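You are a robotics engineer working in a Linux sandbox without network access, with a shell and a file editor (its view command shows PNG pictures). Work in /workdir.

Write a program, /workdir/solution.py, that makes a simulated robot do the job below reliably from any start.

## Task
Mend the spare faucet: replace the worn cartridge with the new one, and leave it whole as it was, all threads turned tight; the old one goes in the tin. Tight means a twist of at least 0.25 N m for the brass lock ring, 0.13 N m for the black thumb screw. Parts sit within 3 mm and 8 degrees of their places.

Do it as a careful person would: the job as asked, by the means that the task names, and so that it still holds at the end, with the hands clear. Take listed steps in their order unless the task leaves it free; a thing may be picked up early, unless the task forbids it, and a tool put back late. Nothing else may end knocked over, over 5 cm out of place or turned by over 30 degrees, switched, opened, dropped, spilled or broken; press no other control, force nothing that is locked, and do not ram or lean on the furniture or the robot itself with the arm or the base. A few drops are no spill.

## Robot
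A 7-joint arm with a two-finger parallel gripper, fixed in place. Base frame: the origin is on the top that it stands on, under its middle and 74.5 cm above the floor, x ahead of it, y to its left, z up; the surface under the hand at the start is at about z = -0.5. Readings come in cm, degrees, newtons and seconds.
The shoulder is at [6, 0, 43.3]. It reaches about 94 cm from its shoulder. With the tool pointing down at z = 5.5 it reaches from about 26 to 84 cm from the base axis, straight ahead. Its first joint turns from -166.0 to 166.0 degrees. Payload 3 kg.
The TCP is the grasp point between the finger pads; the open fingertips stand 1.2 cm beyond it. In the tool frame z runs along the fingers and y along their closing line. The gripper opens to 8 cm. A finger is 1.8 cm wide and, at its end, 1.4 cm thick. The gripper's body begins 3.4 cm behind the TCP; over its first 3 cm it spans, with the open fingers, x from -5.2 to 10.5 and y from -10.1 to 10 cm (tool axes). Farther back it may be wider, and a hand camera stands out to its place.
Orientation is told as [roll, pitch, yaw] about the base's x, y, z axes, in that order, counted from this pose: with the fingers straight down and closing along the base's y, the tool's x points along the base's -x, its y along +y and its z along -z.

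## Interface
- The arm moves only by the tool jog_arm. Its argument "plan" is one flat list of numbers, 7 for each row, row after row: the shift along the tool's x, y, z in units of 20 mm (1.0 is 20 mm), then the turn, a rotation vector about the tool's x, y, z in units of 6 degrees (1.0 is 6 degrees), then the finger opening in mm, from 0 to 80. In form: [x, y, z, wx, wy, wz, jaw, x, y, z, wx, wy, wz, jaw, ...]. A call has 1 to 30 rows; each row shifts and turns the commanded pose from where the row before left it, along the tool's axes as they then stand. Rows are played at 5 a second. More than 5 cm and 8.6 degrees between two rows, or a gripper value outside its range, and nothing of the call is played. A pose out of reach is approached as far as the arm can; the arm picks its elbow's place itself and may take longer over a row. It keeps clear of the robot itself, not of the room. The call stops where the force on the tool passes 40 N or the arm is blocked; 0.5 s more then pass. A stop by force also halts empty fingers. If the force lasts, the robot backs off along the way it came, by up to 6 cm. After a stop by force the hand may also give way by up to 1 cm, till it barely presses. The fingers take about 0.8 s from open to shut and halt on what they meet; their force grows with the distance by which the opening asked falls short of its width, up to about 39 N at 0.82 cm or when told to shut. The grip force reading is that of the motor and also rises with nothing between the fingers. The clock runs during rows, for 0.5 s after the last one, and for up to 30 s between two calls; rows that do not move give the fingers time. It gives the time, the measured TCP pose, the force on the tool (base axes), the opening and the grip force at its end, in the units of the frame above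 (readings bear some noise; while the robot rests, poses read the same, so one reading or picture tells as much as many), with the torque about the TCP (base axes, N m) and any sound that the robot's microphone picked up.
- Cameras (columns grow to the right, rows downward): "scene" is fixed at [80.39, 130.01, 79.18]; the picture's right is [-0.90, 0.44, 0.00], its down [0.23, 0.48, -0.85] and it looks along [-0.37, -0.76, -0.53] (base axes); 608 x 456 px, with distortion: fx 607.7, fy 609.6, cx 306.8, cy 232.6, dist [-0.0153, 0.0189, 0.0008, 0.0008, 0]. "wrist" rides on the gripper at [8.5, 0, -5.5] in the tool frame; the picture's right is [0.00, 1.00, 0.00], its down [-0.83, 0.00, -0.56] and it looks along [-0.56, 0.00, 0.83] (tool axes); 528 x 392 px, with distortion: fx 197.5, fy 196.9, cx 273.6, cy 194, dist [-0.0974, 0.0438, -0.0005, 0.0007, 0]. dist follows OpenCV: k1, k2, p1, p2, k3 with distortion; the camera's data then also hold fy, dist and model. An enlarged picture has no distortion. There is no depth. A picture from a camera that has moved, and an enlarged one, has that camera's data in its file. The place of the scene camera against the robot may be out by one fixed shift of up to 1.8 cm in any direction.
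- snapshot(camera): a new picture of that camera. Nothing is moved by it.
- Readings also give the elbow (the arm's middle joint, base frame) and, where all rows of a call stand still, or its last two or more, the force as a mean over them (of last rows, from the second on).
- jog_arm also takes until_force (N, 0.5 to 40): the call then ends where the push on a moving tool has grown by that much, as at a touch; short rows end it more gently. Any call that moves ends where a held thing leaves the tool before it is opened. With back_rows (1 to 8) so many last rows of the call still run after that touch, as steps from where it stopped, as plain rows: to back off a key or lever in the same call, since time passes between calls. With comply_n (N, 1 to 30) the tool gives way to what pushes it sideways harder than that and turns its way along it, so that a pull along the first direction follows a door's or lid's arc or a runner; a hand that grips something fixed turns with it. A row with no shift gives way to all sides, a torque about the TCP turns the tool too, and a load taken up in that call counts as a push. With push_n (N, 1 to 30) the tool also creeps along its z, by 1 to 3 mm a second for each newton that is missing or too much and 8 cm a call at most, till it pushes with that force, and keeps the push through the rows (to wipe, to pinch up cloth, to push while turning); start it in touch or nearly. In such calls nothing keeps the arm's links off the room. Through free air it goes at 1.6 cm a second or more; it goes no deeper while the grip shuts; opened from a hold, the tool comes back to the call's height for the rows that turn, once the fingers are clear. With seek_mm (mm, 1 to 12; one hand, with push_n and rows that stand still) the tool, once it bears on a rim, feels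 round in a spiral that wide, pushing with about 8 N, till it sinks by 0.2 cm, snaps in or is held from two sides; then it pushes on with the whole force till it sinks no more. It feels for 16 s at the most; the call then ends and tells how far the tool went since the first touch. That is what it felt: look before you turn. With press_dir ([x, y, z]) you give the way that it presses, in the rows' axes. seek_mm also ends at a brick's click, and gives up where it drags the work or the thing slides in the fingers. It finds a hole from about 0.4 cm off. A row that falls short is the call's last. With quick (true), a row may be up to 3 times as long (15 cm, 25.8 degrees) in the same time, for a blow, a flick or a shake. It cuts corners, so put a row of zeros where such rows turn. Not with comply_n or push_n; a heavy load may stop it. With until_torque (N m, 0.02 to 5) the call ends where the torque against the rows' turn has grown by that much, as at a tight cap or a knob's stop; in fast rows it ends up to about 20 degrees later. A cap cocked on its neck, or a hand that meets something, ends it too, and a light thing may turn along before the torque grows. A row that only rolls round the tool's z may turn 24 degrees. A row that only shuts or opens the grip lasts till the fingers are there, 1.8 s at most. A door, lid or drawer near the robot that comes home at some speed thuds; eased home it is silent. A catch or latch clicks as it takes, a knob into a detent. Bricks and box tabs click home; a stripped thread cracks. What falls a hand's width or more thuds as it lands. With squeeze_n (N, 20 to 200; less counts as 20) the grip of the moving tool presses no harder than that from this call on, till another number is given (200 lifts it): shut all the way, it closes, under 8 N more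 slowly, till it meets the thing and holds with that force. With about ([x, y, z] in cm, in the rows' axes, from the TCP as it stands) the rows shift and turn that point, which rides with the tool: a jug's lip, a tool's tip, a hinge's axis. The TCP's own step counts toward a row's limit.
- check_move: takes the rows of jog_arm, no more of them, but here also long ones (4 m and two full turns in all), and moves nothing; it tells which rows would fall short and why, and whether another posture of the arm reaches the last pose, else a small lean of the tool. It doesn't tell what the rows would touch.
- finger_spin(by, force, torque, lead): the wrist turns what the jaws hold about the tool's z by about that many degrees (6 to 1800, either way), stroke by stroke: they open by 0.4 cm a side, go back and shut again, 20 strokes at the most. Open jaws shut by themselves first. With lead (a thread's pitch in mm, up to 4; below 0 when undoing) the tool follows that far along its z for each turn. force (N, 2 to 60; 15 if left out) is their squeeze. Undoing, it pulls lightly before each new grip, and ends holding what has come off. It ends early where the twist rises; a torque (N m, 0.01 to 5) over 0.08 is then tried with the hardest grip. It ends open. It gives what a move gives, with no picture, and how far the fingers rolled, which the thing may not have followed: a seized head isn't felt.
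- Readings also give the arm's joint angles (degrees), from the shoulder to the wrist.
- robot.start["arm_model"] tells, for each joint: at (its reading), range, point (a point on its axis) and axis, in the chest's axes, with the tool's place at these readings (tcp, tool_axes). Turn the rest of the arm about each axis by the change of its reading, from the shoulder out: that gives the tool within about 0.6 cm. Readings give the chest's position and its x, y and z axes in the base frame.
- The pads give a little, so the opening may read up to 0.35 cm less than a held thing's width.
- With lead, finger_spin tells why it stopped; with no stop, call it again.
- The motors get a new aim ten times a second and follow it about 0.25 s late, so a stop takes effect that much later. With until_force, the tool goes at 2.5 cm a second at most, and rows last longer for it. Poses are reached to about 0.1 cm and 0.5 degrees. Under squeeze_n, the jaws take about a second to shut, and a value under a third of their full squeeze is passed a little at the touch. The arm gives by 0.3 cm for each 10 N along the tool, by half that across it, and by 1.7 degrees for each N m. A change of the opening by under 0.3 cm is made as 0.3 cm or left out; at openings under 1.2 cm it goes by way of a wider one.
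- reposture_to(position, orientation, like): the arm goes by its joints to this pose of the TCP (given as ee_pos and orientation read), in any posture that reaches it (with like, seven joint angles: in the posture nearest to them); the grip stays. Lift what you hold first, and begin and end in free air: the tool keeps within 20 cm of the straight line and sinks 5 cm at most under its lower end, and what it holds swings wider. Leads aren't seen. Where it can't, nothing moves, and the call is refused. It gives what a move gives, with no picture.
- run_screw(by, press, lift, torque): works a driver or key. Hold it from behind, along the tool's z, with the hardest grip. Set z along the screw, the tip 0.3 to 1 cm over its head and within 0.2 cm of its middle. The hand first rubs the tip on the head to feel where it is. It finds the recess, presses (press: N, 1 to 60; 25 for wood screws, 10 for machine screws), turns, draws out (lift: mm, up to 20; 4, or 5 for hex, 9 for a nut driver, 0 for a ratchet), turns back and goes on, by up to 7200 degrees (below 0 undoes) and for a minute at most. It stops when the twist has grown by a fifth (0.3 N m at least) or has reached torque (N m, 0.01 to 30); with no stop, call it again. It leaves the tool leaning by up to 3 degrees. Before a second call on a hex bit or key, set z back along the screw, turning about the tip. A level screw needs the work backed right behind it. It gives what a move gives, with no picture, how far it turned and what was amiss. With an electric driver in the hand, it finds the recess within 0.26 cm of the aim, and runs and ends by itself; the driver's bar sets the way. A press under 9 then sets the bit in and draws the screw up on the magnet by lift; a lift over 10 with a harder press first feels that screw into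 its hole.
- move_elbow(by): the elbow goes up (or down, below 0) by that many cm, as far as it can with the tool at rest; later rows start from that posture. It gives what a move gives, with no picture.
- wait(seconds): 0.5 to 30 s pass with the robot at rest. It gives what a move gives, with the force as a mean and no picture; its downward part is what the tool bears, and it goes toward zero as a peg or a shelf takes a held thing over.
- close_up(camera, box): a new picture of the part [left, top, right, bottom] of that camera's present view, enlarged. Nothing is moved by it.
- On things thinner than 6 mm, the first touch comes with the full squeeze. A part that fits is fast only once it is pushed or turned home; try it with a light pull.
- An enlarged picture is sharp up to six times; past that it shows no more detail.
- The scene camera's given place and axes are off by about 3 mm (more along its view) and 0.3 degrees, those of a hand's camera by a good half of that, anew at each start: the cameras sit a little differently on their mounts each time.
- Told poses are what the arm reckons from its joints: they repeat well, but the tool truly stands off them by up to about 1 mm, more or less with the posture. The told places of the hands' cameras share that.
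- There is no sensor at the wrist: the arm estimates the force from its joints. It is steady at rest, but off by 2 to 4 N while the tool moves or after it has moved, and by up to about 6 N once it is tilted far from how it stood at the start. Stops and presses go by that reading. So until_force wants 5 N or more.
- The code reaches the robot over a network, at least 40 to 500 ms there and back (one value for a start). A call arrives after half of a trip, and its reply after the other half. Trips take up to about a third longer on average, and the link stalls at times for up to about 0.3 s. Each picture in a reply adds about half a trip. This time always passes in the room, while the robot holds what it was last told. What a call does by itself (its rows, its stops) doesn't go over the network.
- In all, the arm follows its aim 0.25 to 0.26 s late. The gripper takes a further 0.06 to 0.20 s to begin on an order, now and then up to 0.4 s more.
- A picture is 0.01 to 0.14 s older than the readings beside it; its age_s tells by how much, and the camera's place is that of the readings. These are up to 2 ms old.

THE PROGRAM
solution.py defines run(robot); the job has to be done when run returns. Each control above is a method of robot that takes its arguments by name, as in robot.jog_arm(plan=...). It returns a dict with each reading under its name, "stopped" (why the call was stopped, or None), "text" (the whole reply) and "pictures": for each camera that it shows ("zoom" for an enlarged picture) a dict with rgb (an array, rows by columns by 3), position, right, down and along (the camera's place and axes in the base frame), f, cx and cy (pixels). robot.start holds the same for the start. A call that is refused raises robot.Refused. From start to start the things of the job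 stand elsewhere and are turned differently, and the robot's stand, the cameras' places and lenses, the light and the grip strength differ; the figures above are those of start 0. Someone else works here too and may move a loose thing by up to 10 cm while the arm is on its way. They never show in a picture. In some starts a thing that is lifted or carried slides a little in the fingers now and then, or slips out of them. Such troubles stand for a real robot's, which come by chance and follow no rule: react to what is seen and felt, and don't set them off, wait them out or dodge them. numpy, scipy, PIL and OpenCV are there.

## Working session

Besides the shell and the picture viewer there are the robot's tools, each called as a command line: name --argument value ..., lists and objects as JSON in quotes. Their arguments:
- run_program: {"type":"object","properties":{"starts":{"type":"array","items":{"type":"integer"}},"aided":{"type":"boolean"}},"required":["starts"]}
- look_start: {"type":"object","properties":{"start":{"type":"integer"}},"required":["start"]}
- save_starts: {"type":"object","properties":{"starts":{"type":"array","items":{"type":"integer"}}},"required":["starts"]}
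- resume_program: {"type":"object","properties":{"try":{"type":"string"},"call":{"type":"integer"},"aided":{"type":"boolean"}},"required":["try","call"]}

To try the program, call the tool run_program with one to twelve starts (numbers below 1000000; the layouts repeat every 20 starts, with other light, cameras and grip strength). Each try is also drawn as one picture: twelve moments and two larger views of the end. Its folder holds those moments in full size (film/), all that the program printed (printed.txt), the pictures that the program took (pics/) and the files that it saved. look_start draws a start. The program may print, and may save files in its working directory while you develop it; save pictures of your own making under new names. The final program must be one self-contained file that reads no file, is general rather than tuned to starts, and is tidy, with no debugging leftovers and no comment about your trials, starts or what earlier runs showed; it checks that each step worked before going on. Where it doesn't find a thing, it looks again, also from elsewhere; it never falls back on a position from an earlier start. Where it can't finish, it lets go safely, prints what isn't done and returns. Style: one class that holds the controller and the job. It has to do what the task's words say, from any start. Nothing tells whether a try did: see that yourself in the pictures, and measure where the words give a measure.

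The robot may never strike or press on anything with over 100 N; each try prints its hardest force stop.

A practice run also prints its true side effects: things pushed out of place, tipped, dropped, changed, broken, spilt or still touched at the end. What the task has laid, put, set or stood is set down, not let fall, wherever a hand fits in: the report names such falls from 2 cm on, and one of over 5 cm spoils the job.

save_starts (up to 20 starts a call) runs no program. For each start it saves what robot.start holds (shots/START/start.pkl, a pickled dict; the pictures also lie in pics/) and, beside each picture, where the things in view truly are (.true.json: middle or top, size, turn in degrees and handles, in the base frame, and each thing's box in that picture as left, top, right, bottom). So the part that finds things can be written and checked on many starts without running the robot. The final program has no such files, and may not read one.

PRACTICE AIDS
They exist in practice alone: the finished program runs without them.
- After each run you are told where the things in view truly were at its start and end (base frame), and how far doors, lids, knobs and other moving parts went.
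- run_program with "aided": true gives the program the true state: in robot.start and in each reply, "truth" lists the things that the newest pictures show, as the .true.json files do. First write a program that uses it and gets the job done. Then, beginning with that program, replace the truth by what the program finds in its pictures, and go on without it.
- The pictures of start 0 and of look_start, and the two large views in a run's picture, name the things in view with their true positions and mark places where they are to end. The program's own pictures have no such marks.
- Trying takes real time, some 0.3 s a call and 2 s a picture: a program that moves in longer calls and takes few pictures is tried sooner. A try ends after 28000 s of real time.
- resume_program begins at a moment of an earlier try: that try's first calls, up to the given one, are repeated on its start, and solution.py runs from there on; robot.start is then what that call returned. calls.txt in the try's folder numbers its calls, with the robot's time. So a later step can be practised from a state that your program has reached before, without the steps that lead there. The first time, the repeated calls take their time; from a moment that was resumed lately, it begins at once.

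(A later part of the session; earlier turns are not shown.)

```bash
cd /workdir && sed -n 330,720p dev/main.py
```

```text
def edge_strength(slopes, across):
    """How clearly, from 0 to 1, the picture changes in the given directions and not along them."""
    x, y = across[..., :1], across[..., 1:]
    strength = norm(slopes[0] * x + slopes[1] * y, axis=-1) - 1.5 * norm(slopes[1] * x - slopes[0] * y, axis=-1)
    return np.maximum(strength, 0) / (np.maximum(strength, 0) + 0.012)


def edge_distances(slopes):
    """For eight directions, the distance from each pixel to the nearest edge across that direction."""
    rows, columns = np.indices(slopes[0].shape[:2], np.float32)
    maps = []
    for angle in np.arange(8) * np.pi / 8:
        x, y = across = np.float32([np.cos(angle), np.sin(angle)])
        strength = edge_strength(slopes, across)
        beside = np.maximum(cv2.remap(strength, columns + x, rows + y, cv2.INTER_LINEAR),
                            cv2.remap(strength, columns - x, rows - y, cv2.INTER_LINEAR))
        maps.append(cv2.distanceTransform(np.uint8((strength < beside) | (strength < 0.4)), cv2.DIST_L2, 3))
    return np.minimum(maps, 999)


def tint_of(grey_pixels):
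    grey = np.median(np.float32(grey_pixels).reshape(-1, 3), 0) + 1
    return grey / grey.mean()


def study(picture, mount_error, tint, screens):
    """An undistorted picture as a view: its camera, edges and colours, and the solids that hide things in it."""
    rgb = cv2.GaussianBlur(np.float32(picture['rgb']) / 255, (0, 0), 0.9)
    slopes = [cv2.Sobel(np.sqrt(rgb + 0.03), cv2.CV_32F, *order) / 8 for order in ((1, 0), (0, 1))]
    return SimpleNamespace(camera=camera_pose(picture) @ mount_error, focal=picture['f'],
                           centre=np.array([picture['cx'], picture['cy']]), size=np.array(rgb.shape[1::-1]),
                           slopes=slopes, distances=edge_distances(slopes), screens=screens,
                           colours=colour_maps(np.minimum(rgb / tint, 1 / tint.max())))


def project(view, points):
    return points[..., :2] / np.maximum(points[..., 2:], 0.1) * view.focal + view.centre


def pixel_indices(view, points):
    """Rows and columns of points in the camera's frame, and which of them lie within the picture."""
    pixels = project(view, points).round().astype(int)
    within = ((pixels >= 0) & (pixels < view.size)).all(-1)
    return pixels[..., 1] * within, pixels[..., 0] * within, within


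def hidden(points, eye, solids):
    """Which points the solids hide from the eye."""
    found = np.zeros(len(points), bool)
    for solid in solids:
        outside = points @ solid.normals.T - solid.offsets + 0.03
        leaving = (eye - points) @ solid.normals.T
        crossing = -outside / np.where(leaving == 0, 1e-9, leaving)
        found |= np.where(leaving < 0, crossing, 0).max(1) < np.where(leaving >= 0, crossing, 1).min(1)
    return found


def facing(view, solids, pose, most=2000):
    """Marks of a shape on the side that the camera sees; glossy faces that do not look up mirror the board."""
    eye = (inv(pose) @ view.camera)[:3, 3]
    marks = np.vstack([solid.marks for solid in solids])
    left, right = ((unit(eye - marks[:, :3]) * marks[:, i:i + 3]).sum(1) > 0.25 * (marks[:, 12] > OUTLINE)
                   for i in (6, 9))
    marks = marks[np.where(marks[:, 12] == OUTLINE, left ^ right, left | right)]
    mirrors = np.isin(marks[:, 12], (BLACK, CHROME)) & (marks[:, 6:9] @ pose[2, :3] < 0.5)
    if (marks[~mirrors, 12] > OUTLINE).sum() > 3:
        marks = marks[~mirrors]
    marks = marks[::len(marks) // most + 1]
    return marks[~hidden(marks[:, :3], eye, solids)]


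def visible(view, solids, pose, most=2000):
    marks = facing(view, solids, pose, most)
    return marks[~hidden(apply(pose, marks[:, :3]), view.camera[:3, 3], view.screens)]


def trace(view, pose, marks):
    """Pixels of marks, the directions across their edges, and which lie within the picture."""
    seen = inv(view.camera) @ pose
    pixels = project(view, apply(seen, marks[:, :3]))
    along = unit(project(view, apply(seen, marks[:, :3] + 0.01 * marks[:, 3:6])) - pixels)
    return pixels, along[:, ::-1] * [1, -1], ((pixels > 2) & (pixels < view.size - 3)).all(1)


def nearest_edges(view, pixels, across, spread):
    """How far across each mark the likeliest edge lies, and how well it fits."""
    steps = np.arange(-2.5 * spread - 2, 2.5 * spread + 2, 0.5)
    probes = np.float32(pixels[:, None] + steps[:, None] * across[:, None])
    slopes = [cv2.remap(slope, probes, None, cv2.INTER_CUBIC) for slope in view.slopes]
    strength = edge_strength(slopes, across[:, None])
    weights = strength * (strength == ndimage.maximum_filter1d(strength, 5)) * np.exp(-0.5 * (steps / spread) ** 2)
    return weights ** 3 @ steps / ((weights ** 3).sum(1) + 1e-9), weights.max(1)


def rough_match(view, poses, marks, blur):
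    """Quick scores of many poses of a shape, whose edges may be off by some pixels."""
    kinds = marks[:, 12].astype(int)
    across = trace(view, poses[0], marks)[1]
    ways = np.round(np.arctan2(across[:, 1], across[:, 0]) * 8 / np.pi).astype(int) % 8
    rows, columns, within = pixel_indices(view, apply(inv(view.camera) @ poses, marks[:, :3]))

    def mean(values, chosen):
        return np.where(within, values, 0.4)[:, chosen].sum(1) / max(chosen.sum(), 1)

    edges = mean(np.exp(-0.5 * (view.distances[ways, rows, columns] / blur) ** 2), kinds <= OUTLINE)
    return edges * (0.3 + 0.7 * mean(view.colours[kinds, rows, columns], kinds > OUTLINE))


def match(view, solids, pose):
    """How well, from 0 to 1, the edges and colours of a view agree with a shape at a pose."""
    marks = visible(view, solids, pose)
    kinds = marks[:, 12].astype(int)
    pixels, across, within = trace(view, pose, marks)
    edge, face = within & (kinds <= OUTLINE), within & (kinds > OUTLINE)
    if edge.sum() < 15 or not face.any() or within.mean() < 0.5:
        return 0.0
    columns, rows = pixels[face].round().astype(int).T
    weights = nearest_edges(view, pixels[edge], across[edge], 1.5)[1]
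    exposure = min(1.4 * len(marks) / len(facing(view, solids, pose)), 1)
    return exposure * weights.sum() / (len(weights) + 5) * (0.3 + 0.7 * view.colours[kinds[face], rows, columns].mean())


def polish(sights, place, found, slack, spreads):
    """Improve the parameters of the pose place(view, parameters) by drawing marks onto edges in some views."""
    for spread in spreads:
        rows, gaps = [np.diag(1 / slack)], [-found / slack]
        for view, marks in sights:
            pixels, across, within = trace(view, place(view, found), marks)
            edge = within & (marks[:, 12] <= OUTLINE)
            if edge.any():
                offsets, weights = nearest_edges(view, pixels[edge], across[edge], spread)
                weights = np.sqrt(weights) / (1.5 * spread)
                poses = inv(view.camera) @ [place(view, found + step) for step in 1e-4 * np.eye(len(slack))]
                motion = project(view, apply(poses, marks[edge, :3])) - pixels[edge]
                rows.append(((motion * across[edge]).sum(-1) * 1e4 * weights).T)
                gaps.append(offsets * weights)
        found = found + np.linalg.lstsq(np.vstack(rows), np.concatenate(gaps), rcond=None)[0]
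    return found


def shortlist(views, solids, guesses, scatter, pivot, blur):
    """Of many random poses near some guesses, those that roughly fit best: score, pivot, nudge and the rest."""
    draws = np.random.default_rng(0).uniform(-1, 1, (min(4000, 100000 // len(guesses)), 6)) * scatter
    draws[0] = 0
    nudges = np.array([nudge(draw) for draw in draws])
    found = []
    for guess in guesses:
        outer = shift(*apply(guess, skin(solids)).mean(0)) if pivot is None else pivot
        inner = inv(outer) @ guess
        scores = sum(rough_match(view, outer @ nudges @ inner, facing(view, solids, guess, 1500 // blur), blur)
                     for view in views)
        found += [(scores[i], outer, draws[i], inner) for i in np.argsort(-scores)[:23 // len(guesses) + 1]]
    return sorted(found, key=lambda entry: -entry[0])


def locate(views, solids, guesses, scatter, pivot=None):
    """The best score and pose of a shape near some guesses; the worst of several views counts half.

    scatter tells how far it may be shifted along and turned about the axes of the pivot; without a
    pivot, these are the base's axes through the shape's middle.
    """
    scatter = slack = np.maximum(scatter, 1e-3)
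    for count, blur in ((24, 10), (10, 5)) if len(guesses) > 1 else ():
        best = shortlist(views, solids, guesses, scatter, pivot, blur)[:count]
        guesses, scatter = [outer @ nudge(by) @ inner for _, outer, by, inner in best], 0.45 * scatter
    found = shortlist(views, solids, guesses, scatter, pivot, 3)
    for count, spreads in ((24, (5, 4, 3, 2, 1.5)), (3, (2, 1.5, 1.5, 1.5))):
        best, found = sorted(found, key=lambda entry: -entry[0])[:count], []
        for _, outer, by, inner in best:
            sights = [(view, visible(view, solids, outer @ nudge(by) @ inner)) for view in views]
            by = polish(sights, lambda _, by: outer @ nudge(by) @ inner, by, slack / 2, spreads)
            scores = sorted(match(view, solids, outer @ nudge(by) @ inner) for view in views)
            found.append((np.mean(scores + scores[1:]), outer, by, inner))
    score, outer, by, inner = max(found, key=lambda entry: entry[0])
    return score, outer @ nudge(by) @ inner


def locate_loose(views, name, solids, guesses, scatter):
    """The same for a part that may lie any way: upright if that fits as well, a round one with its y axis level."""
    score, pose = locate(views, solids, guesses, scatter)
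    middle = shift(*skin(solids).mean(0))
    upright = shift(*(pose @ middle)[:3, 3]) @ turn(z=heading(pose)) @ inv(middle)
    rival = locate(views, solids, [upright], [0.5, 0.5, 1, 0, 0, 10])
    if tilt(pose) > 30 and name != 'lever':
        pose = pose @ turn(z=np.degrees(np.arctan2(-pose[2, 1], -pose[2, 0])))
    return rival if rival[0] > 0.94 * score else (score, pose)


def chart(view, height):
    """For each colour, a map of the grid at some height: 1 where the view shows it, -1 another, 0 nothing."""
    points = np.insert(GRID.reshape(-1, 2), 2, height, 1)
    rows, columns, shown = pixel_indices(view, apply(inv(view.camera), points))
    shown[shown] = ~hidden(points[shown], view.camera[:3, 3], view.screens)
    return (shown * (2 * view.colours[:, rows, columns] - 1)).reshape(-1, *GRID.shape[:2])


def cell(pose):
    """The row and column of the grid under a pose."""
    return tuple(np.int32((pose[:2, 3] - GRID[0, 0]) / (GRID[1, 1] - GRID[0, 0]))[::-1])


def patches(mask):
    """The grid points of each connected patch of a map, largest first, without specks and threads."""
    labels, count = ndimage.label(ndimage.binary_opening(mask, np.ones((2, 2))))
    return sorted((GRID[labels == label + 1] for label in range(count)), key=len, reverse=True)


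def rectangle(points, height):
    """The pose, with x along the short side, and the half sizes of the least rectangle round some points."""
    centre, sizes, angle = cv2.minAreaRect(np.float32(points))
    return shift(*centre, height) @ turn(z=angle + 90 * (sizes[0] > sizes[1])), np.sort(sizes) / 2


def inside(points, frame, half_sizes):
    """Which level points lie in a rectangle."""
    return (abs((points - frame[:2, 3]) @ frame[:2, :2]) < half_sizes).all(-1)


class FaucetMender:
    """The arm's controller, its knowledge of where things are, and the job."""

    def __init__(self, robot):
        self.robot = robot
        self.troubles = RuntimeError, LookupError, robot.Refused
        self.setbacks, self.dice = 0, np.random.default_rng(0)
        self.state = self.tool = None
        self.read(robot.start)
        self.aim, self.opening = self.tool, 8.0
        self.lens = robot.start['pictures']['wrist']
        self.mount, self.mount_error = inv(self.tool) @ camera_pose(self.lens), np.eye(4)
        self.view, self.tints = None, []
        self.floor, self.scale, self.solids = 0.4, 1.0, faucet_solids(1.0)
        self.furniture = list(STAND)
        self.board, self.board_size, self.tin_size = np.eye(4), np.full(2, np.inf), np.zeros(2)
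        # Each thing's carrier and its pose on that; chains of carriers end in 'room', 'hand' or 'lost'.
        self.places = {name: (part.carrier, shift(z=part.seat)) for name, part in PARTS.items()}
        self.places.update({name: ('lost', np.eye(4)) for name in ('faucet', 'tin', 'new')})
        self.threaded = set(THREADS)

    # ------------------------------------------------------------ where things are

    def chain(self, name):
        """A thing and all that carry it."""
        return [name, *self.chain(self.places[name][0])] if name in self.places else [name]

    def pose(self, name):
        if name not in self.places:
            return self.tool if name == 'hand' else np.eye(4)
        carrier, relative = self.places[name]
        return self.pose(carrier) @ relative

    def note(self, name, carrier, pose=None):
        self.places[name] = carrier, inv(self.pose(carrier)) @ (self.pose(name) if pose is None else pose)

    def held(self):
        return next((name for name, (carrier, _) in self.places.items() if carrier == 'hand'), None)

    def seat(self, name):
        return self.pose(PARTS[name].carrier) @ shift(z=PARTS[name].seat * self.scale)

    def height(self, name):
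        """How far a part stands above its seat."""
        return self.pose(name)[2, 3] - self.seat(name)[2, 3]

    def shape(self, name, without=()):
        """The solids of a thing and of what it carries, in its own frame."""
        solids = list(self.solids.get(name, []))
        for load, (carrier, relative) in self.places.items():
            if carrier == name and load not in without:
                solids += moved(self.shape(load, without), relative)
        return solids

    def on_board(self, points, margin=0.0):
        return inside(points, self.board, self.board_size - margin)

    def in_tin(self, point):
        return inside(point, self.pose('tin'), self.tin_size - 1)

    def lies_in_tin(self, name):
        return self.in_tin(apply(self.pose(name), skin(self.solids[name])).mean(0)[:2])

    def fence(self, name):
        """Keep out of where the leaflet may be: it leans back from behind the board, and behind a thing lying there."""
        rear = apply(inv(self.board) @ self.pose(name), skin(self.solids[name]))[:, 0].min()
        foot = self.board @ shift(np.clip(rear, *-self.board_size[0] - [10, 1.8]))
        self.furniture = STAND + moved([box(-10, 0, -40, 40, -5, 32)], foot @ turn(y=-29))

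    # ------------------------------------------------------------ moving

    def read(self, reply):
        self.state = reply
        self.tool = shift(*reply['ee_pos'])
        self.tool[:3, :3] = Rotation.from_euler('xyz', reply['orientation'], degrees=True).as_matrix()
        self.tool = self.tool @ FINGERS_DOWN

    def rows(self, poses):
        steps = [inv(start) @ goal for start, goal in zip([self.aim, *poses], poses)]
        return [float(value) for step in steps for value in (*step[:3, 3] / 2, *rotvec(step) / 6, 10 * self.opening)]

    def play(self, poses, **options):
        """Lead the commanded pose through some poses; False where a touch or twist ends the move early."""
        for first in range(0, len(poses), 30):
            chunk = poses[first:first + 30]
            self.read(self.robot.jog_arm(plan=self.rows(chunk), **options))
            reason = self.state['stopped'] or ('out of reach' if 'out of reach' in self.state['text'] else '')
            if "row's line" in reason:
                way = unit((chunk[-1] - self.aim)[:3, 3])
                self.aim = shift(*way * (way @ (self.tool - self.aim)[:3, 3])) @ self.aim
                return False
            self.aim = self.tool if reason or 'seek_mm' in options else chunk[-1]
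            if self.held() and ('left the tool' in reason or self.state['width'] < 0.15):
                self.note(self.held(), 'lost')
                raise RuntimeError('a part slipped out of the fingers')
            if 'torque grew' in reason or 'passed its limit' in reason and 'until_force' in options:
                return False
            if reason and 'seek_mm' not in options:
                raise RuntimeError(reason)
        return True

    def go(self, goal, speed=10.0, force=None):
        return self.play(between(self.aim, goal, speed / 5), **({'until_force': force} if force else {}))

    def steer(self, goal, speed, force):
        """Go to a goal, making up for how far the tool now stands off its commanded pose."""
        return self.go(goal @ inv(self.tool) @ self.aim, speed, force)

    def rise(self, by, speed=8.0, force=None):
        return self.go(shift(z=by) @ self.aim, speed, force)

    def roll(self, angle, speed=75.0, **options):
        """Turn about the tool's axis; positive is clockwise from above."""
        count = int(np.ceil(5 * abs(angle) / speed))
        return self.play([self.aim @ turn(z=angle * (i + 1) / count) for i in range(count)], **options)

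    def fingers(self, opening, squeeze=200):
        self.opening = min(opening, 8.0)
        self.play([self.aim], squeeze_n=squeeze)

    def headroom(self, points):
        """The least height of some points over the board, the tin's floor or the bench."""
        ground = TIN_FLOOR * self.in_tin(points[:, :2]) - BOARD_THICKNESS * ~self.on_board(points[:, :2], -0.5)
        return (points[:, 2] - self.floor - ground).min()

    def clearance(self, poses, target=None):
        """The hand's least gap to anything, at each pose; the fingers and their load may touch the target."""
        fingers = finger_solids(self.opening or self.state['width'] + PLAY)
        loads = [solid.marks[:, :3] for solid in self.shape('hand')]
        front = fingers + [box(*np.c_[load.min(0), load.max(0)].ravel()) for load in loads]
        hand, palm, tips = skin(PALM + front, 4), skin(PALM, 3), skin(fingers)
        things = [(skin(solids, 5), side) for solids, side in
                  ((self.shape('room'), PALM), (self.shape('room', [target]), front)) if solids]
        return np.array([min(distance(apply(pose, hand), self.furniture),
                             self.headroom(apply(pose, palm)), 3 * self.headroom(apply(pose, tips)) + 0.5,
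                             *(distance(apply(inv(pose), thing), side) for thing, side in things)) for pose in poses])

    def roomiest(self, poses, target):
        """The first of some tool poses that has ample room, or else the one with the most."""
        return poses[self.clearance(poses, target).clip(max=1).argmax()]

    def reachable(self, stops):
        poses = []
        for start, goal in zip([self.aim, *stops], stops):
            poses += between(start, goal, 30, 60)
        return 'fall short' not in self.robot.check_move(plan=self.rows(poses))['text']

    def route(self, goal, then):
        """The lowest clear way up, across and down to a goal, if the arm can follow it and go on from there."""
        ends = self.clearance([self.aim, goal]) - 0.2
        needs = min(1.0, ends[0]), min(1.8, *ends), min(1.0, ends[1])
        lowest = max(self.aim[2, 3], goal[2, 3])
        if max(self.aim[2, 2], goal[2, 2]) > -0.96:  # low and near the base, a change of lean turns the wrist over
            lowest = max(lowest, 55 - max(31, min(radius(self.aim), radius(goal))))
        refusals = 0
        for height, slant in product(np.arange(lowest, max(lowest + 1, 30), 2), (0, 0.5, 1)):
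            stops = [within_reach(shift(*np.r_[slant * end[:2, 2] / end[2, 2], 1] * (height - end[2, 3])) @ end)
                     for end in (self.aim, goal)] + [goal]
            if all(self.clearance(between(start, end, 1.5)).min() > need
                   for start, end, need in zip([self.aim, *stops], stops, needs)):
                if self.reachable([*stops, *then]):
                    return stops
                refusals += 1
                if refusals == 4:
                    break
        return None

    def reposture(self, pose, like):
        orientation = Rotation.from_matrix((pose @ FINGERS_DOWN)[:3, :3]).as_euler('xyz', degrees=True)
        with suppress(self.robot.Refused):
            self.read(self.robot.reposture_to(position=pose[:3, 3].tolist(), orientation=orientation.tolist(),
                                              like=[float(angle) for angle in like]))
```

```bash
cd /workdir && sed -n 720,1050p dev/main.py
```

```text
                                              like=[float(angle) for angle in like]))
            self.aim = pose

    def centre_elbow(self):
        """Bring the elbow back where it has wandered sideways, in steps so small that the tool hardly stirs."""
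        before = np.inf
        while 18 < abs(self.state['joint angles'][2]) < before - 2 and self.clearance([self.aim])[0] > 1:
            joints = self.state['joint angles']
            before = abs(joints[2])
            self.reposture(self.aim, joints + np.clip(joints[2], -20, 20) * np.array([1, 0, -1, 0, 0, 0, 0]))

    def travel(self, goal, then=()):
        """Go through free air to a goal; False, without a move, where there is no way."""
        stops = self.route(goal, then)
        if stops is None:
            return False
        self.play([*between(self.aim, stops[0], 2.5), stops[0], *between(*stops[:2], 2.5)])
        self.centre_elbow()
        if not self.go(goal, 2.5, 10):
            raise RuntimeError('something is in the way')
        drift = inv(self.aim) @ self.tool
        self.aim = self.aim @ nudge(0.25 * np.r_[drift[:3, 3], rotvec(drift)])
        return True

    def approach(self, goals, costs, lift, target=None):
        """Hover over the best of some tool poses that is clear and within reach; tell which it is."""
        costs = costs + self.dice.uniform(0, self.setbacks, len(goals)) + [strain(goal) for goal in goals]
        usable = [i for i in np.argsort(costs)[:500] if costs[i] < np.inf]
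        gaps = dict(zip(usable, self.clearance([goals[i] for i in usable], target)))
        for i in sorted((i for i in usable if gaps[i] > 0.3), key=lambda i: costs[i] + 3 * max(0, 1.6 - gaps[i]))[:16]:
            hovers = [shift(z=lift) @ goals[i]] + ([] if self.held() else [goals[i] @ shift(z=-lift)])
            if self.travel(self.roomiest(hovers, target), [shift(z=-0.5) @ goals[i]]):
                return i
        raise LookupError('no clear way within reach')

    # ------------------------------------------------------------ looking

    def look(self, points=None, margin=0.0, sought=None):
        """Take a new wrist view, enlarged round some points or whole; the grey palm in it gives the light's tint."""
        size = np.array(self.lens['rgb'].shape[1::-1])
        middle = half = size / 2
        if points is not None:
            seen = apply(inv(self.tool @ self.mount), points)
            depths = np.maximum(seen[:, 2:], 3)
            rays = np.clip(seen[:, :2] / depths, -1.6, 1.6)
            bend = np.polyval([*self.lens['dist'][1::-1], 1], (rays ** 2).sum(1, keepdims=True))
            pixels = rays * bend * self.lens['f'] + [self.lens['cx'], self.lens['cy']]
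            border = margin * self.lens['f'] / depths
            low, high = np.clip([(pixels - border).min(0), (pixels + border).max(0)], 0, size)
            half = size / 2 * max(*(high - low) / size, 1 / 6)
            middle = np.clip((low + high) / 2, half, size - half)
        frame = [int(round(value)) for value in (*middle - half, *middle + half)]
        picture = self.robot.close_up(camera='wrist', box=frame)['pictures']['zoom']
        if points is None:
            self.tints.append(tint_of(picture['rgb'][-15:]))
        hand = moved(PALM_IN_VIEW + finger_solids(self.state['width']) + self.shape('hand', [sought]), self.tool)
        backdrop = self.furniture if self.setbacks < 2 else STAND  # a part may have rolled toward the leaflet
        self.view = study(picture, self.mount_error, np.median(self.tints, 0),
                          hand + self.shape('room', [sought, 'tin']) + backdrop)
        return self.view

    def look_for(self, name, guesses, scatter):
        return self.look(apply(np.array(guesses), skin(self.shape(name), 5)).reshape(-1, 3), 1 + scatter[0], name)

    def see(self, name, scatter, guesses=None):
        """Look for a thing near its known pose or some guesses; note its pose if it is there."""
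        guesses, carrier = guesses or [self.pose(name)], self.places[name][0]
        score, pose = locate([self.look_for(name, guesses, scatter)], self.shape(name), guesses, scatter,
                             self.tool if carrier == 'hand' else None)
        if score > FAIR_MATCH:
            self.note(name, 'room' if carrier == 'lost' else carrier, pose)
        return score > FAIR_MATCH

    def see_standing(self, name):
        """Look for a thing that should stand or lie where it was."""
        return self.see(name, [1.2, 1.2, 0.02, 0, 0, {'ring': 0, 'dome': 0, 'faucet': 12}.get(name, 25)])

    def see_held(self):
        """Measure how the held part sits in the fingers, where it may have slid."""
        name = self.held()
        spin = 12 if name == 'lever' else 1
        return self.see(name, [0.4, 0.05, 0.5, 1, 7, spin]) or self.see(name, [0.8, 0.1, 1, 2, 25, 2 * spin])

    def lookouts(self, name):
        """Places to look down on: where a thing was last, then the rest of the board."""
        return [self.pose(name), *(self.board @ shift(y=side * self.board_size[1]) for side in (0, 1, -1))]

    def circle(self, place):
        """Bring the camera to three sides in turn, over the point of the board that is nearest to a place."""
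        local = np.clip((inv(self.board) @ place)[:2, 3], 9 - self.board_size, self.board_size - 9)
        for wrist in sorted((-115, 0, 115), reverse=bool(wrist_turn(self.aim) > 0)):
            yield self.travel(over(within_radii(self.board @ shift(*local), 38, 70), 27, wrist))

    def oddities(self):
        """A map: -1 where a new view shows the board, the bench, the faucet's plate or the tin, 1 anything else."""
        maps = chart(self.look(), self.floor + 1.5)
        usual = ((maps[GREEN] > 0) | ndimage.binary_dilation(maps[RED] > 0, np.ones((3, 3)))
                 | (maps[BLACK] > 0) & inside(GRID, self.pose('faucet'), 6.5)
                 | (maps[EVEN] > 0) & ~self.on_board(GRID, 2))
        return abs(maps[GREEN]) * np.where(usual, -1, 1)

    def hunches(self, name, was_loose):
        """Where a part may be, as carrier, guesses and scatter: where it lay, over its seat, or at an odd patch."""
        part, solids = PARTS[name], self.solids[name]
        if was_loose:
            yield 'room', [self.pose(name)], [1.5, 1.5, 0.3, 5, 5, 25]
        if 'room' in self.chain(part.carrier):
            perches = [self.seat(name) @ shift(z=height + 1) @ attitude @ shift(z=-1) for attitude in attitudes(name)
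                       for height in np.arange(0.5, part.clear, 1.5) if tilt(attitude) < 65]
            if name == 'lever':  # its handle may have dropped onto the spout
                perches += [self.seat(name) @ shift(x, 0, 1.5) @ turn(y=pitch) for x in (0, 1) for pitch in (50, 75)]
            yield part.carrier, perches, [0.8, 0.8, 0.9, 16, 16, 16]
        rests = [resting(solids, attitude) for attitude in attitudes(name)]
        for lookout in self.lookouts(name):
            odd = ndimage.binary_closing(sum(self.oddities() for _ in self.circle(lookout)) > 0, np.ones((3, 3)))
            sites = [rectangle(patch, self.floor + 0.2) for patch in patches(odd) if 5 < len(patch) < 400]
            sites = [site for site in sites if self.on_board(site[0][:2, 3], -15) and 22 < radius(site[0]) < 82]
            sites.sort(key=lambda site: spacing(site[0], lookout) - 40 * self.on_board(site[0][:2, 3]))
            for site, half_sizes in sites[:5]:
                span = max(1.5, abs(half_sizes[1] - np.ptp(skin(solids), axis=0).max() / 2))
                yield 'room', site @ rests, [span, span, 1.1, 16, 16, 16]

    def search(self, name):
        """Find a part however it lies, by close views from three sides."""
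        was_loose, bore_screw = self.places[name][0] == 'room', self.places['screw'][0] == name
        self.note(name, 'lost')
        if bore_screw:
            self.note('screw', 'lost')
        finds = []
        for carrier, guesses, scatter in self.hunches(name, was_loose):
            views = [self.look_for(name, guesses, scatter) for _ in self.circle(np.mean(guesses, 0))]
            score, pose = locate_loose(views, name, self.solids[name], guesses, scatter)
            if carrier == 'room' or apply(inv(self.seat(name)) @ pose, skin(self.solids[name][:1]))[:, 2].min() > -0.5:
                finds.append((score, pose, carrier))
                if score > SURE_MATCH:
                    break
        score, pose, carrier = max(finds, key=lambda find: find[0], default=(0, None, None))
        if score < GOOD_MATCH:
            raise RuntimeError(f'the {name} part is nowhere to be seen')
        gap = self.headroom(apply(pose, skin(self.solids[name])))
        self.note(name, carrier, shift(z=-gap) @ pose if gap < 0.9 else pose)
        if bore_screw:
            with suppress(RuntimeError):
                self.search('screw')

    def see_faucet(self):
        """Find the faucet at a large black patch on the board, which is its plate."""
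        plates = patches(self.on_board(GRID, 1.2) & (chart(self.look(), self.floor + 1)[BLACK] > 0))
        scatter = [4, 4, 0.7 if 'lost' in self.chain('faucet') else 0.02, 0, 0, 16]
        turns = [turn(z=yaw) for yaw in range(0, 360, 30)]
        return any(self.see('faucet', scatter, list(shift(*plate.mean(0), self.floor) @ turns)) for plate in plates[:2])

    def see_tin(self):
        """Find the tin as the large red patch on the board."""
        view = self.look()
        rim, foot = (chart(view, self.floor + height)[RED] for height in (TIN_RIM, TIN_FLOOR))
        for patch in patches((rim > 0) & (foot >= 0) & self.on_board(GRID, -6))[:1]:
            frame, half_sizes = rectangle(patch, self.floor)
            if 3.2 < half_sizes[0] and half_sizes[1] < 8:
                x, y = self.tin_size = half_sizes
                self.solids['tin'] = [box(-x, x, -y, y, 0, TIN_RIM)]
                self.note('tin', 'room', frame)
                return True
        return False

    def find(self, name):
        """Find anything anew, looking from one place after another."""
        if name in PARTS:
            return self.search(name)
        glance = self.see_tin if name == 'tin' else self.see_faucet
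        if not any(glance() for lookout in self.lookouts(name) for _ in self.circle(lookout)):
            raise RuntimeError(f'the {name} is nowhere to be seen')

    def first_views(self):
        """The scene camera's view, then the wrist camera's as the hand turns on the spot."""
        picture = self.robot.snapshot(camera='scene')['pictures']['scene']
        paleness = picture['rgb'].min(-1)
        yield study(picture, np.eye(4), tint_of(picture['rgb'][paleness >= np.percentile(paleness, 70)]), [])
        for wrist in (-45, -135, 45, 135):
            self.centre_elbow()
            self.go(over(self.aim, 0, wrist))
            yield self.look()

    def find_board(self):
        """Find the green board, go to it level, as there may be shelves overhead, and chart it from above."""
        for view in self.first_views():
            found = patches(chart(view, self.floor)[GREEN] > 0)
            if found and len(found[0]) > 1500:
                break
        else:
            raise RuntimeError('the board is nowhere to be seen')
        middle = within_radii(shift(*found[0].mean(0)), 42, 65)
        self.go(over(middle, max(self.aim[2, 3], 33), -90))
        votes = 0
        for wrist in (-135, -45, 45, 135):
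            self.centre_elbow()
            self.go(over(middle, 38, wrist))
            votes += chart(self.look(), self.floor)[GREEN]
        self.board, self.board_size = rectangle((patches(votes > 0) or found)[0], self.floor)

    def calibrate(self):
        """Measure the faucet's pose and size, and the camera's error on its mount, from views all round."""
        sights, rows, eyes = [], [], []
        for height, wrist in ((28, 60), (20, 125), (20, 40), (20, -45), (20, -130), (28, -120)):
            if not (self.travel(over(self.pose('faucet'), self.floor + height - self.pose('faucet')[2, 3], wrist))
                    and self.see('faucet', [1, 1, 1, 0.3, 0.3, 4])):
                raise RuntimeError('the faucet is not where it was')
            sights.append((self.view, visible(self.view, self.shape('faucet'), self.pose('faucet'))))
            eyes.append(self.view.camera[:3, 3])
            rows.append(np.c_[np.eye(3), -self.tool[:3, :2], eyes[-1] - self.pose('faucet')[:3, 3]])
        *position, x, y, scale = np.linalg.lstsq(np.vstack(rows), np.concatenate(eyes), rcond=None)[0]
        rough = shift(*position) @ turn(z=heading(self.pose('faucet')))

        def mount_error(by):
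            return inv(self.mount) @ shift(*by[6:8]) @ self.mount @ turn(*by[8:11])

        def place(view, by):
            return view.camera @ inv(view.camera @ mount_error(by)) @ rough @ nudge(by) @ scaling(scale + by[11])

        slack = np.array([1, 1, 1, 0.1, 0.1, 3, 0.3, 0.3, 0.3, 0.3, 0.3, 0.05])
        by = polish(sights, place, np.r_[np.zeros(6), x, y, np.zeros(4)], slack, (5, 4, 3, 2, 2) + (1.5,) * 6)
        if min(match(view, self.shape('faucet'), place(view, by)) for view, _ in sights) < FAIR_MATCH:
            raise RuntimeError('the views of the faucet disagree')
        self.mount_error = self.mount_error @ mount_error(by)
        self.settle(rough[2, 3] + by[2], self.scale * (scale + by[11]))
        self.note('faucet', 'room', rough @ shift(*by[:3]) @ turn(z=by[5]))
        # Views cannot tell the faucet's height from the camera's own; a touch on the lever does.
        offset = self.press('lever')
        self.mount_error = inv(self.mount) @ shift(z=-offset) @ self.mount @ self.mount_error
        self.settle(self.floor + offset, self.scale)

    def settle(self, floor, scale):
        """Adopt a new height of the board and a new size of the parts."""
        if abs(floor - self.floor) > 2 or abs(scale - 1) > 0.15:
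            raise RuntimeError('the measures of the faucet disagree')
        for name, (carrier, relative) in self.places.items():
            relative[2, 3] += PARTS[name].seat * (scale - self.scale) if carrier in self.places else floor - self.floor
        self.floor = self.board[2, 3] = floor
        self.scale = scale
        self.solids.update(faucet_solids(scale))

    def survey(self):
        self.find_board()
        for name in ('faucet', 'tin', 'new'):
            self.note(name, 'lost', self.board)
        self.find('faucet')
        if (inv(self.board) @ self.pose('faucet'))[0, 0] < 0:
            self.board = self.board @ turn(z=180)
        self.fence('faucet')
        self.calibrate()
        self.find('tin')
        self.find('new')
        # With the lever's height known by touch, a touch on the board settles the size of things.
        spots, costs = self.free_spots([[0, 0, 0]])
        offset = self.touch(spots @ shift(z=TIP) @ FINGERS_DOWN, costs, 8)
        self.settle(self.floor + offset, self.scale - offset / (PARTS['lever'].seat + PARTS['lever'].top))

    # ------------------------------------------------------------ handling

    def recover(self, name):
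        """Find a part, or what carries it, if that is lost."""
        if 'lost' in self.chain(name):
            self.find(self.chain(name)[-2])

    def reach(self, name, goals, costs, lift):
        """Hover over one of some tool poses, given in a thing's frame, and make sure that it is there; tell which."""
        found_again = False
        for _ in range(5):
            base, expected = self.chain(name)[-2], self.pose(name)
            chosen = self.approach([expected @ goal for goal in goals], costs, lift, base)
            if not (self.see_standing(base) or found_again):
                self.find(base)
                found_again = spacing(expected, self.pose(name)) < 0.6
            elif spacing(expected, self.pose(name)) < 0.6 and norm(rotvec(inv(expected) @ self.pose(name))) < 12:
                return chosen
        raise RuntimeError(f'the {name} part cannot be made out from nearby')

    def grip(self, goal, width, squeeze=200):
        """Bring the open fingers round a part of some width and close them on it."""
        if spacing(self.aim, goal) < 1:
            self.go(shift(z=max(self.aim[2, 3] - goal[2, 3], 0)) @ goal)
        if not self.go(goal, 2.5, 8) and self.tool[2, 3] > goal[2, 3] + 0.3:
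            raise RuntimeError('the fingers met something on their way to a part')
        self.fingers(0, squeeze)
        if abs(self.state['width'] - width) > (0.25 if goal[2, 2] < -0.9 else 0.45):
            raise RuntimeError('the fingers missed a part')

    def let_go(self):
        self.fingers(self.state['width'] + PLAY)

    def back_off(self, by, speed, target=None):
        """Move up, straight or along the fingers, whichever leaves more room."""
        self.go(self.roomiest([shift(z=by) @ self.aim, self.aim @ shift(z=-by)], target), speed)

    def draw_out(self):
        """Move sideways from under whatever overhangs the hand or its load."""
        for length, yaw in [(0, 0), *product((3, 6, 9), range(0, 360, 30))]:
            out = shift(*length * turn(z=yaw)[:3, 0]) @ self.aim
            legs = (self.clearance(between(*leg, 1.0)) for leg in ((self.aim, out), (out, shift(z=10) @ out)))
            if all(gaps.min() > min(gaps[0] - 0.2, 1) for gaps in legs):
                return self.go(out, 2.5, 10)
        return False

    def release(self, carrier, pose):
        """Ease the push on the held part, let go of it and lift the hand away."""
        name = self.held()
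        self.note(name, carrier, pose)
        self.rise(self.tool[2, 3] - self.aim[2, 3])
        self.let_go()
        self.back_off(4.5, 8, self.chain(name)[-2])

    def touch(self, goals, costs, force):
        """Push down with the fingertips at the best of some tool poses; tell how far above it they stop."""
        goal = goals[self.approach(goals, costs, 4.5, 'faucet')]
        if self.steer(shift(z=1.2) @ goal, 2.5, 8):
            self.steer(shift(z=-1.8) @ goal, min(0.8, 10 / force), force)
        height = self.tool[2, 3] - goal[2, 3]
        self.go(shift(z=max(height, 0) + 4.5) @ goal)
        return height

    def press(self, name, wrist=0):
        """Press on a fitted part; tell how far above its seat it stands."""
        part = PARTS[name]
        goals = [self.seat(name) @ turn(z=yaw) @ shift(z=part.top * self.scale + TIP) @ FINGERS_DOWN
                 for yaw in range(0, 360, part.grips)]
        self.fingers(part.straddle * self.scale)
        return self.touch(goals, [abs(wrist_turn(goal) - wrist) / 10 for goal in goals], part.push)

    def pull(self, height):
        """Lift the held part to a height above its seat; False where it sticks or the faucet hangs on it."""
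        return self.rise(max(height - self.height(self.held()), 0), 1.5, 32) and self.state['contact_force'][2] > -9
```

```bash
cd /workdir && sed -n 1050,1370p dev/main.py
```

```text
        return self.rise(max(height - self.height(self.held()), 0), 1.5, 32) and self.state['contact_force'][2] > -9

    def pick(self, name, goals, costs, width):
        """Grip a part with the best of some grasps and lift it clear; False where none can be reached."""
        self.fingers(width + PLAY)
        try:
            chosen = self.reach(name, goals, costs, 5 if 'faucet' in self.chain(name) else 3.5)
        except LookupError:
            return False
        carrier, pose, fitted = self.places[name][0], self.pose(name), 'faucet' in self.chain(name)
        self.grip(pose @ goals[chosen], width)
        self.note(name, 'hand')
        self.places[name][1][1, 3] = inv(goals[chosen])[1, 3]
        if not fitted:
            self.back_off(1.8, 3)
            self.draw_out()
        elif not (self.rise(0.8, 0.5, 14 if name in FASTENERS else 32)
                  and self.pull(PARTS[name].entry) and self.pull(PARTS[name].clear)):
            self.go(pose @ goals[chosen], 1.0, 26)
            self.release(carrier, pose)
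            self.threaded.add(FASTENERS.get(name, name))
            raise RuntimeError(f'the {name} part does not come off')
        if self.chain('screw')[1] == name:
            self.note('screw', name, self.seat('screw'))
        self.see_held()
        return True

    def shove(self, name):
        """Push a loose part that the fingers cannot get round toward the open."""
        if self.places[name][0] != 'room' or self.lies_in_tin(name):
            raise LookupError(f'the hand cannot get at the {name} part')
        self.fingers(0.1)
        points = apply(self.pose(name), skin(self.solids[name]))
        others, length = self.shape('room', [name]) + self.furniture, self.dice.uniform(3, 9)
        strokes, costs = [], []
        for way in (turn(z=yaw) for yaw in range(0, 360, 20)):
            steps = way @ [shift(x) for x in np.linspace(0, length, 4)] @ inv(way)
            track = apply(steps[1:], points)
            merit = (6 * min(*distance(track, others), 1) + 2 * distance(track[-1] + [0, 0, 5], others)
                     + 20 * self.on_board(track[-1, :, :2], 1).mean())
            x, y, z = apply(inv(way), points).T
            lanes = y.mean(), y.min() + 0.5, y.max() - 0.5
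            for lane, spin, lean in product(lanes, range(0, 360, 45), (0, 25, -25, 45, -45)):
                met = abs(y - lane) < 1.4
                level = z[met].max() - 0.8
                start = way @ shift(x[met & (z > level)].min() - 2, lane, level) @ turn(z=spin) @ turn(y=lean)
                strokes.append(steps @ start @ shift(z=TIP) @ FINGERS_DOWN)
                costs.append(abs(lane - y.mean()) + abs(lean) / 10 + strain(strokes[-1][-1]) - merit)
        strokes = np.array(strokes)
        blocked = np.min([self.clearance(strokes[:, i], name) for i in (1, 2, 3)], 0) < 0.3
        stroke = strokes[self.approach(strokes[:, 0], np.where(blocked, np.inf, costs), 2.5)]
        if self.go(stroke[0], 2.0, 8):
            self.go(stroke[-1], 1.5, 8)
        self.back_off(3, 3, name)
        self.find(name)

    def take(self, name):
        """Get a part into a grip from its top, first freeing it and righting it on the board if need be."""
        for other in PARTS if self.setbacks > 1 else ():
            if other == name or self.places[other][0] == 'room' and spacing(self.pose(other), self.pose(name)) < 12:
                self.find(other)
        for _ in range(7):
            self.fence(name)
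            if FASTENERS.get(name) in self.threaded:
                self.unscrew(FASTENERS[name])
            from_top = self.pick(name, *top_grasps(name, self.scale))
            if from_top and (name == 'screw' or tilt(FINGERS_DOWN @ self.places[name][1]) < 35):
                return
            spares = spare_grasps(name, self.scale, self.solids[name], self.pose(name))
            if from_top or any(self.pick(name, *grasps) for grasps in spares):
                self.park()
            else:
                self.shove(name)
        raise RuntimeError(f'the {name} part cannot be gripped from its top')

    def set_down(self, spots, costs, lift, target=None):
        """Set the held part on the best of some spots."""
        name = self.held()
        spot = spots[self.approach([spot @ inv(self.places[name][1]) for spot in spots], costs, lift, target)]
        self.see_held()
        if target == 'tin' and not (self.see_tin() and self.in_tin(spot[:2, 3])):
            raise RuntimeError('the tin is not where it was')
        goal = spot @ inv(self.places[name][1])
        self.go(shift(z=lift) @ goal)
        self.go(shift(z=0.6) @ goal, 2.5, 6)
        self.go(shift(z=-1.4) @ goal, 0.8, 6)
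        if self.tool[2, 3] > goal[2, 3] + 0.9:
            raise RuntimeError(f'something lies under the {name} part')
        self.release('room', shift(*(self.pose(name) - spot)[:2, 3]) @ spot)
        if tilt(spot) > 1 or not self.see_standing(name):
            self.find(name)

    def free_spots(self, extent):
        """Poses on the board with room for something that spans some points, and their costs."""
        things = skin(self.shape('room'), 9)
        tall = things[things[:, 2] > self.floor + 4.5]
        green = ndimage.uniform_filter(1.0 * chart(self.look(), self.floor)[GREEN], 12)
        wide, long = self.board_size - 3.1
        spots, costs = [], []
        for x, y, yaw in product(np.arange(wide, -wide, -2), np.arange(-long, long, 2), range(0, 360, 45)):
            spot = self.board @ shift(x, y) @ turn(z=yaw)
            points = apply(spot, np.array(extent))[:, :2]
            room, elbow_room = (norm(points[:, None] - others[:, :2], axis=-1).min() for others in (things, tall))
            if room > 3.2 and 29 < radius(spot) < 76 and self.on_board(points, 3).all():
                spots.append(spot)
                costs.append(np.interp(room, [3, 5, 7], [10, 2, 0]) + max(0, 12 - elbow_room) / 2 - green[cell(spot)]
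                             + 8 * ~self.on_board(spot[:2, 3], 5) + max(0, 4 - x) / 2
                             + max(0, abs(radius(spot) - 50) - 17) / 2 + spacing(spot, self.tool) / 20)
        return np.reshape(spots, (-1, 4, 4)), np.array(costs)

    def park(self):
        """Leave the held part on a roomy place, as upright as its grip allows, where the hand can come at its top."""
        name = self.held()
        spots, costs = self.free_spots([[x, 0, 0] for x in ((-3.3, 0.7, 4.2) if name == 'lever' else (0,))])
        way = turn(z=np.degrees(np.arctan2(*self.places[name][1][2, 1::-1])))
        lean = turn(y=48) if name in ('lever', 'screw') else turn(y=26) @ turn(z=180)
        regrasps = spots @ shift(z=2) @ way @ lean @ FINGERS_DOWN
        bother = [min(strain(goal), 50) for goal in regrasps] + 50 * (self.clearance(regrasps) < 0.6)
        for gap, angle in product((0, 0.7), TILTS[name]):
            rest = shift(z=gap) @ resting(self.solids[name], way @ turn(y=angle) @ inv(way))
            with suppress(LookupError):
                return self.set_down(spots @ rest, costs + bother * (angle >= 90), 1.5)
        raise LookupError(f'there is no place for the {name} part')

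    def insert(self, name):
        """Lower the held part onto its seat, feeling for the way in where it lands on a rim."""
        part = PARTS[name]
        seats = [shift(z=part.seat * self.scale) @ turn(z=yaw) for yaw in range(0, 360, part.seats)]
        for _ in range(3):
            goals = [seat @ inv(self.places[name][1]) for seat in seats]
            seat = seats[self.reach(part.carrier, goals, np.zeros(len(seats)), part.clear)]
            for height in (part.clear - 0.3, part.entry + 0.5):
                if not self.see_held():
                    raise RuntimeError(f'the {name} part sits askew in the fingers')
                goal = self.pose(part.carrier) @ seat @ inv(self.places[name][1])
                self.steer(shift(z=height) @ goal, 2.0, 8)
            self.steer(shift(z=part.entry + 0.25) @ goal, 0.8, 6)
            self.steer(shift(z=-0.6) @ goal, 0.8, 6)
            if self.height(name) > (part.entry - 0.15 if name == 'new' else 0.75):
                self.play([self.aim] * 3, push_n=6, seek_mm=3, press_dir=(-self.aim[2, :3]).tolist())
            if name == 'new':  # the arm gives against the seal, so this stops short of the bottom
                self.rise(-self.height(name) - 0.2, 0.4, part.push)
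            if self.height(name) < 0.9:
                return self.release(part.carrier, self.seat(name))
            self.rise(part.clear - self.height(name), 1.5, 32)
        raise RuntimeError(f'the {name} part does not go on')

    # ------------------------------------------------------------ threads

    def grip_thread(self, name, height, wrist, squeeze):
        """Swing the open fingers round a threaded part, some height above its seat, and grip it."""
        goal = over(self.seat(name), PARTS[name].tips * self.scale + TIP + height, wrist)
        self.roll(wrist_turn(self.aim) - wrist, 110)
        self.grip(goal, PARTS[name].width * self.scale, squeeze)

    def hover_thread(self, name, wrist):
        self.fingers(PARTS[name].width * self.scale + PLAY)
        goal = over(self.seat(name), PARTS[name].tips * self.scale + TIP, wrist)
        self.reach('faucet', [inv(self.pose('faucet')) @ goal @ turn(z=yaw) for yaw in (0, 120, 240)], [0, 5, 5], 5)

    def unscrew(self, name):
        """Turn a part until it lifts freely, and leave it resting on its thread."""
        thread = THREADS[name]
        self.hover_thread(name, -110)
        self.grip_thread(name, 0, -110, 200)
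        self.roll(-45, 25)
        self.let_go()
        for stroke in range(14):
            self.grip_thread(name, thread.pitch * min(stroke * 220 / 360, thread.turns), -110, 20)
            free = self.roll(-220, until_torque=RUNNING_TWIST)
            loose = (stroke > 2 or not free) and self.rise(0.6, 0.6, 7)
            if loose:
                self.rise(-0.5, 1.0)
            self.let_go()
            if loose:
                self.note(name, PARTS[name].carrier, shift(z=thread.pitch * thread.turns) @ self.seat(name))
                self.threaded.remove(name)
                return self.rise(5)
        raise RuntimeError(f'the {name} does not come undone')

    def twist(self, limit=np.inf):
        """The torque met while rolling on in small steps, which stop at a limit."""
        readings = []
        while len(readings) < 10:
            self.roll(2.5)
            readings.append(self.state['moment'][2])
            if len(readings) > 1 and min(readings[-2:]) > limit:
                return min(readings[-2:])
        return np.mean(readings[2:])

    def tighten(self, name):
        """Run a part down its thread with a light grip, then turn it with the hardest until it resists twice."""
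        thread = THREADS[name]
        self.hover_thread(name, 110)
        turns_left = thread.turns
        for _ in range(24):
            self.grip_thread(name, thread.pitch * max(turns_left, 0), 125, 20)
            self.rise(-0.15)
            free = self.roll(190, 35, until_torque=RUNNING_TWIST)
            turns_left -= (125 - wrist_turn(self.aim)) / 360
            self.let_go()
            if (turns_left < 0 or not free) and self.feels_tight(name):
                break
        else:
            raise RuntimeError(f'the {name} does not tighten')
        self.rise(5)
        self.note(name, PARTS[name].carrier, self.seat(name))
        if self.press(name) > 0.2:
            raise RuntimeError(f'the {name} binds above its seat')

    def feels_tight(self, name):
        thread = THREADS[name]
        wrist, idle = wrist_turn(self.aim), self.twist()
        for _ in range(2):
            self.grip_thread(name, 0, wrist, 200)
            twist = self.twist(idle + thread.ample) - idle
            self.let_go()
            if twist < thread.tight:
                return False
        return True

    # ------------------------------------------------------------ the job

    def remove(self, name):
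        """Take a part off the faucet and stand it on the board."""
        self.recover(name)
        if 'faucet' in self.chain(name):
            self.take(name)
            self.park()

    def discard(self, name):
        """Stand a part in the tin."""
        self.recover(name)
        if self.setbacks:
            self.find('tin')
        if not self.lies_in_tin(name):
            self.take(name)
            along = [0, *np.linspace(-1, 1, 4) * (self.tin_size[1] - 3.3)]
            spots = [self.pose('tin') @ shift(0, y, TIN_FLOOR) @ turn(z=yaw)
                     for y, yaw in product(along, range(0, 360, 45))]
            self.set_down(spots, [spacing(spot, self.pose('tin')) for spot in spots], 5, 'tin')
        if not self.lies_in_tin(name):
            raise RuntimeError(f'the {name} part is not in the tin')

    def fit(self, name):
        """Put a part on the faucet, and press it home unless it is threaded."""
        self.recover(name)
        self.take(name)
        self.insert(name)
        if name not in THREADS:
            for wrist in (0, -90, 45):
                height = self.press(name, wrist)
                if abs(height) < 0.15:
                    return
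            self.note(name, PARTS[name].carrier if height > 0 else 'lost', shift(z=height) @ self.seat(name))
            raise RuntimeError(f'the {name} part is not home')

    def fasten(self, name):
        """Fit a threaded part, unless it is felt to rest on its thread already, and tighten it."""
        self.recover(name)
        if 'faucet' in self.chain(name) and not -0.3 < self.press(name) < 0.9:
            self.note(name, 'lost')
        if 'faucet' not in self.chain(name):
            self.fit(name)
        self.tighten(name)

    def get_clear(self):
        """Put down whatever is held and lift the hand away."""
        try:
            if self.held():
                name = self.held()
                on_faucet = spacing(self.pose(name), self.pose('faucet')) < 3
                self.rise(max(PARTS[name].clear - self.height(name), 0) if on_faucet else 1.5, 1.5, 32)
                self.park()
        except self.troubles:
            if self.held():
                self.rise(self.floor - self.aim[2, 3], 2.0, 6)
                self.release('lost', self.pose(self.held()))
        self.fingers(self.state['width'] + 1.5 if self.opening == 0 else self.opening)
        self.go(within_reach(shift(z=np.clip(self.floor + 24 - self.aim[2, 3], 0, 6)) @ self.aim))
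        if abs(self.state['joint angles'][4]) > 90:  # the wrist has turned over
            aloft = over(within_radii(shift(*self.aim[:2, 3]), 34, 70), 32, 0)
            self.reposture(aloft, [easy_heading(aloft) - 45, 0, 0, 130, 0, 40, 0])

    def attempt(self, step, *arguments):
        """Try a step a few times, getting clear after each setback; tell the last setback if it never works."""
        setback = None
        for self.setbacks in range(6):
            try:
                if setback:
                    self.get_clear()
                step(*arguments)
                return None
            except self.troubles as trouble:
                setback = trouble
        return setback

    def mend(self):
        steps = [('find the faucet, the tin and the new cartridge', self.survey),
                 ('take off the thumb screw and the lever', self.remove, 'lever'),
                 ('take off the dome', self.remove, 'dome'),
                 ('take off the lock ring', self.remove, 'ring'),
                 ('put the worn cartridge in the tin', self.discard, 'worn'),
                 ('fit the new cartridge', self.fit, 'new'),
                 ('fit and tighten the lock ring', self.fasten, 'ring'),
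                 ('fit the dome', self.fit, 'dome'),
                 ('fit the lever', self.fit, 'lever'),
                 ('fit and tighten the thumb screw', self.fasten, 'screw')]
        setback = None
        while steps and not (setback := self.attempt(*steps[0][1:])):
            del steps[0]
        self.attempt(self.get_clear)
        print(f'Not done ({setback}): ' + '; '.join(step[0] for step in steps) if steps else 'The faucet is mended.')


def run(robot):
    FaucetMender(robot).mend()
```

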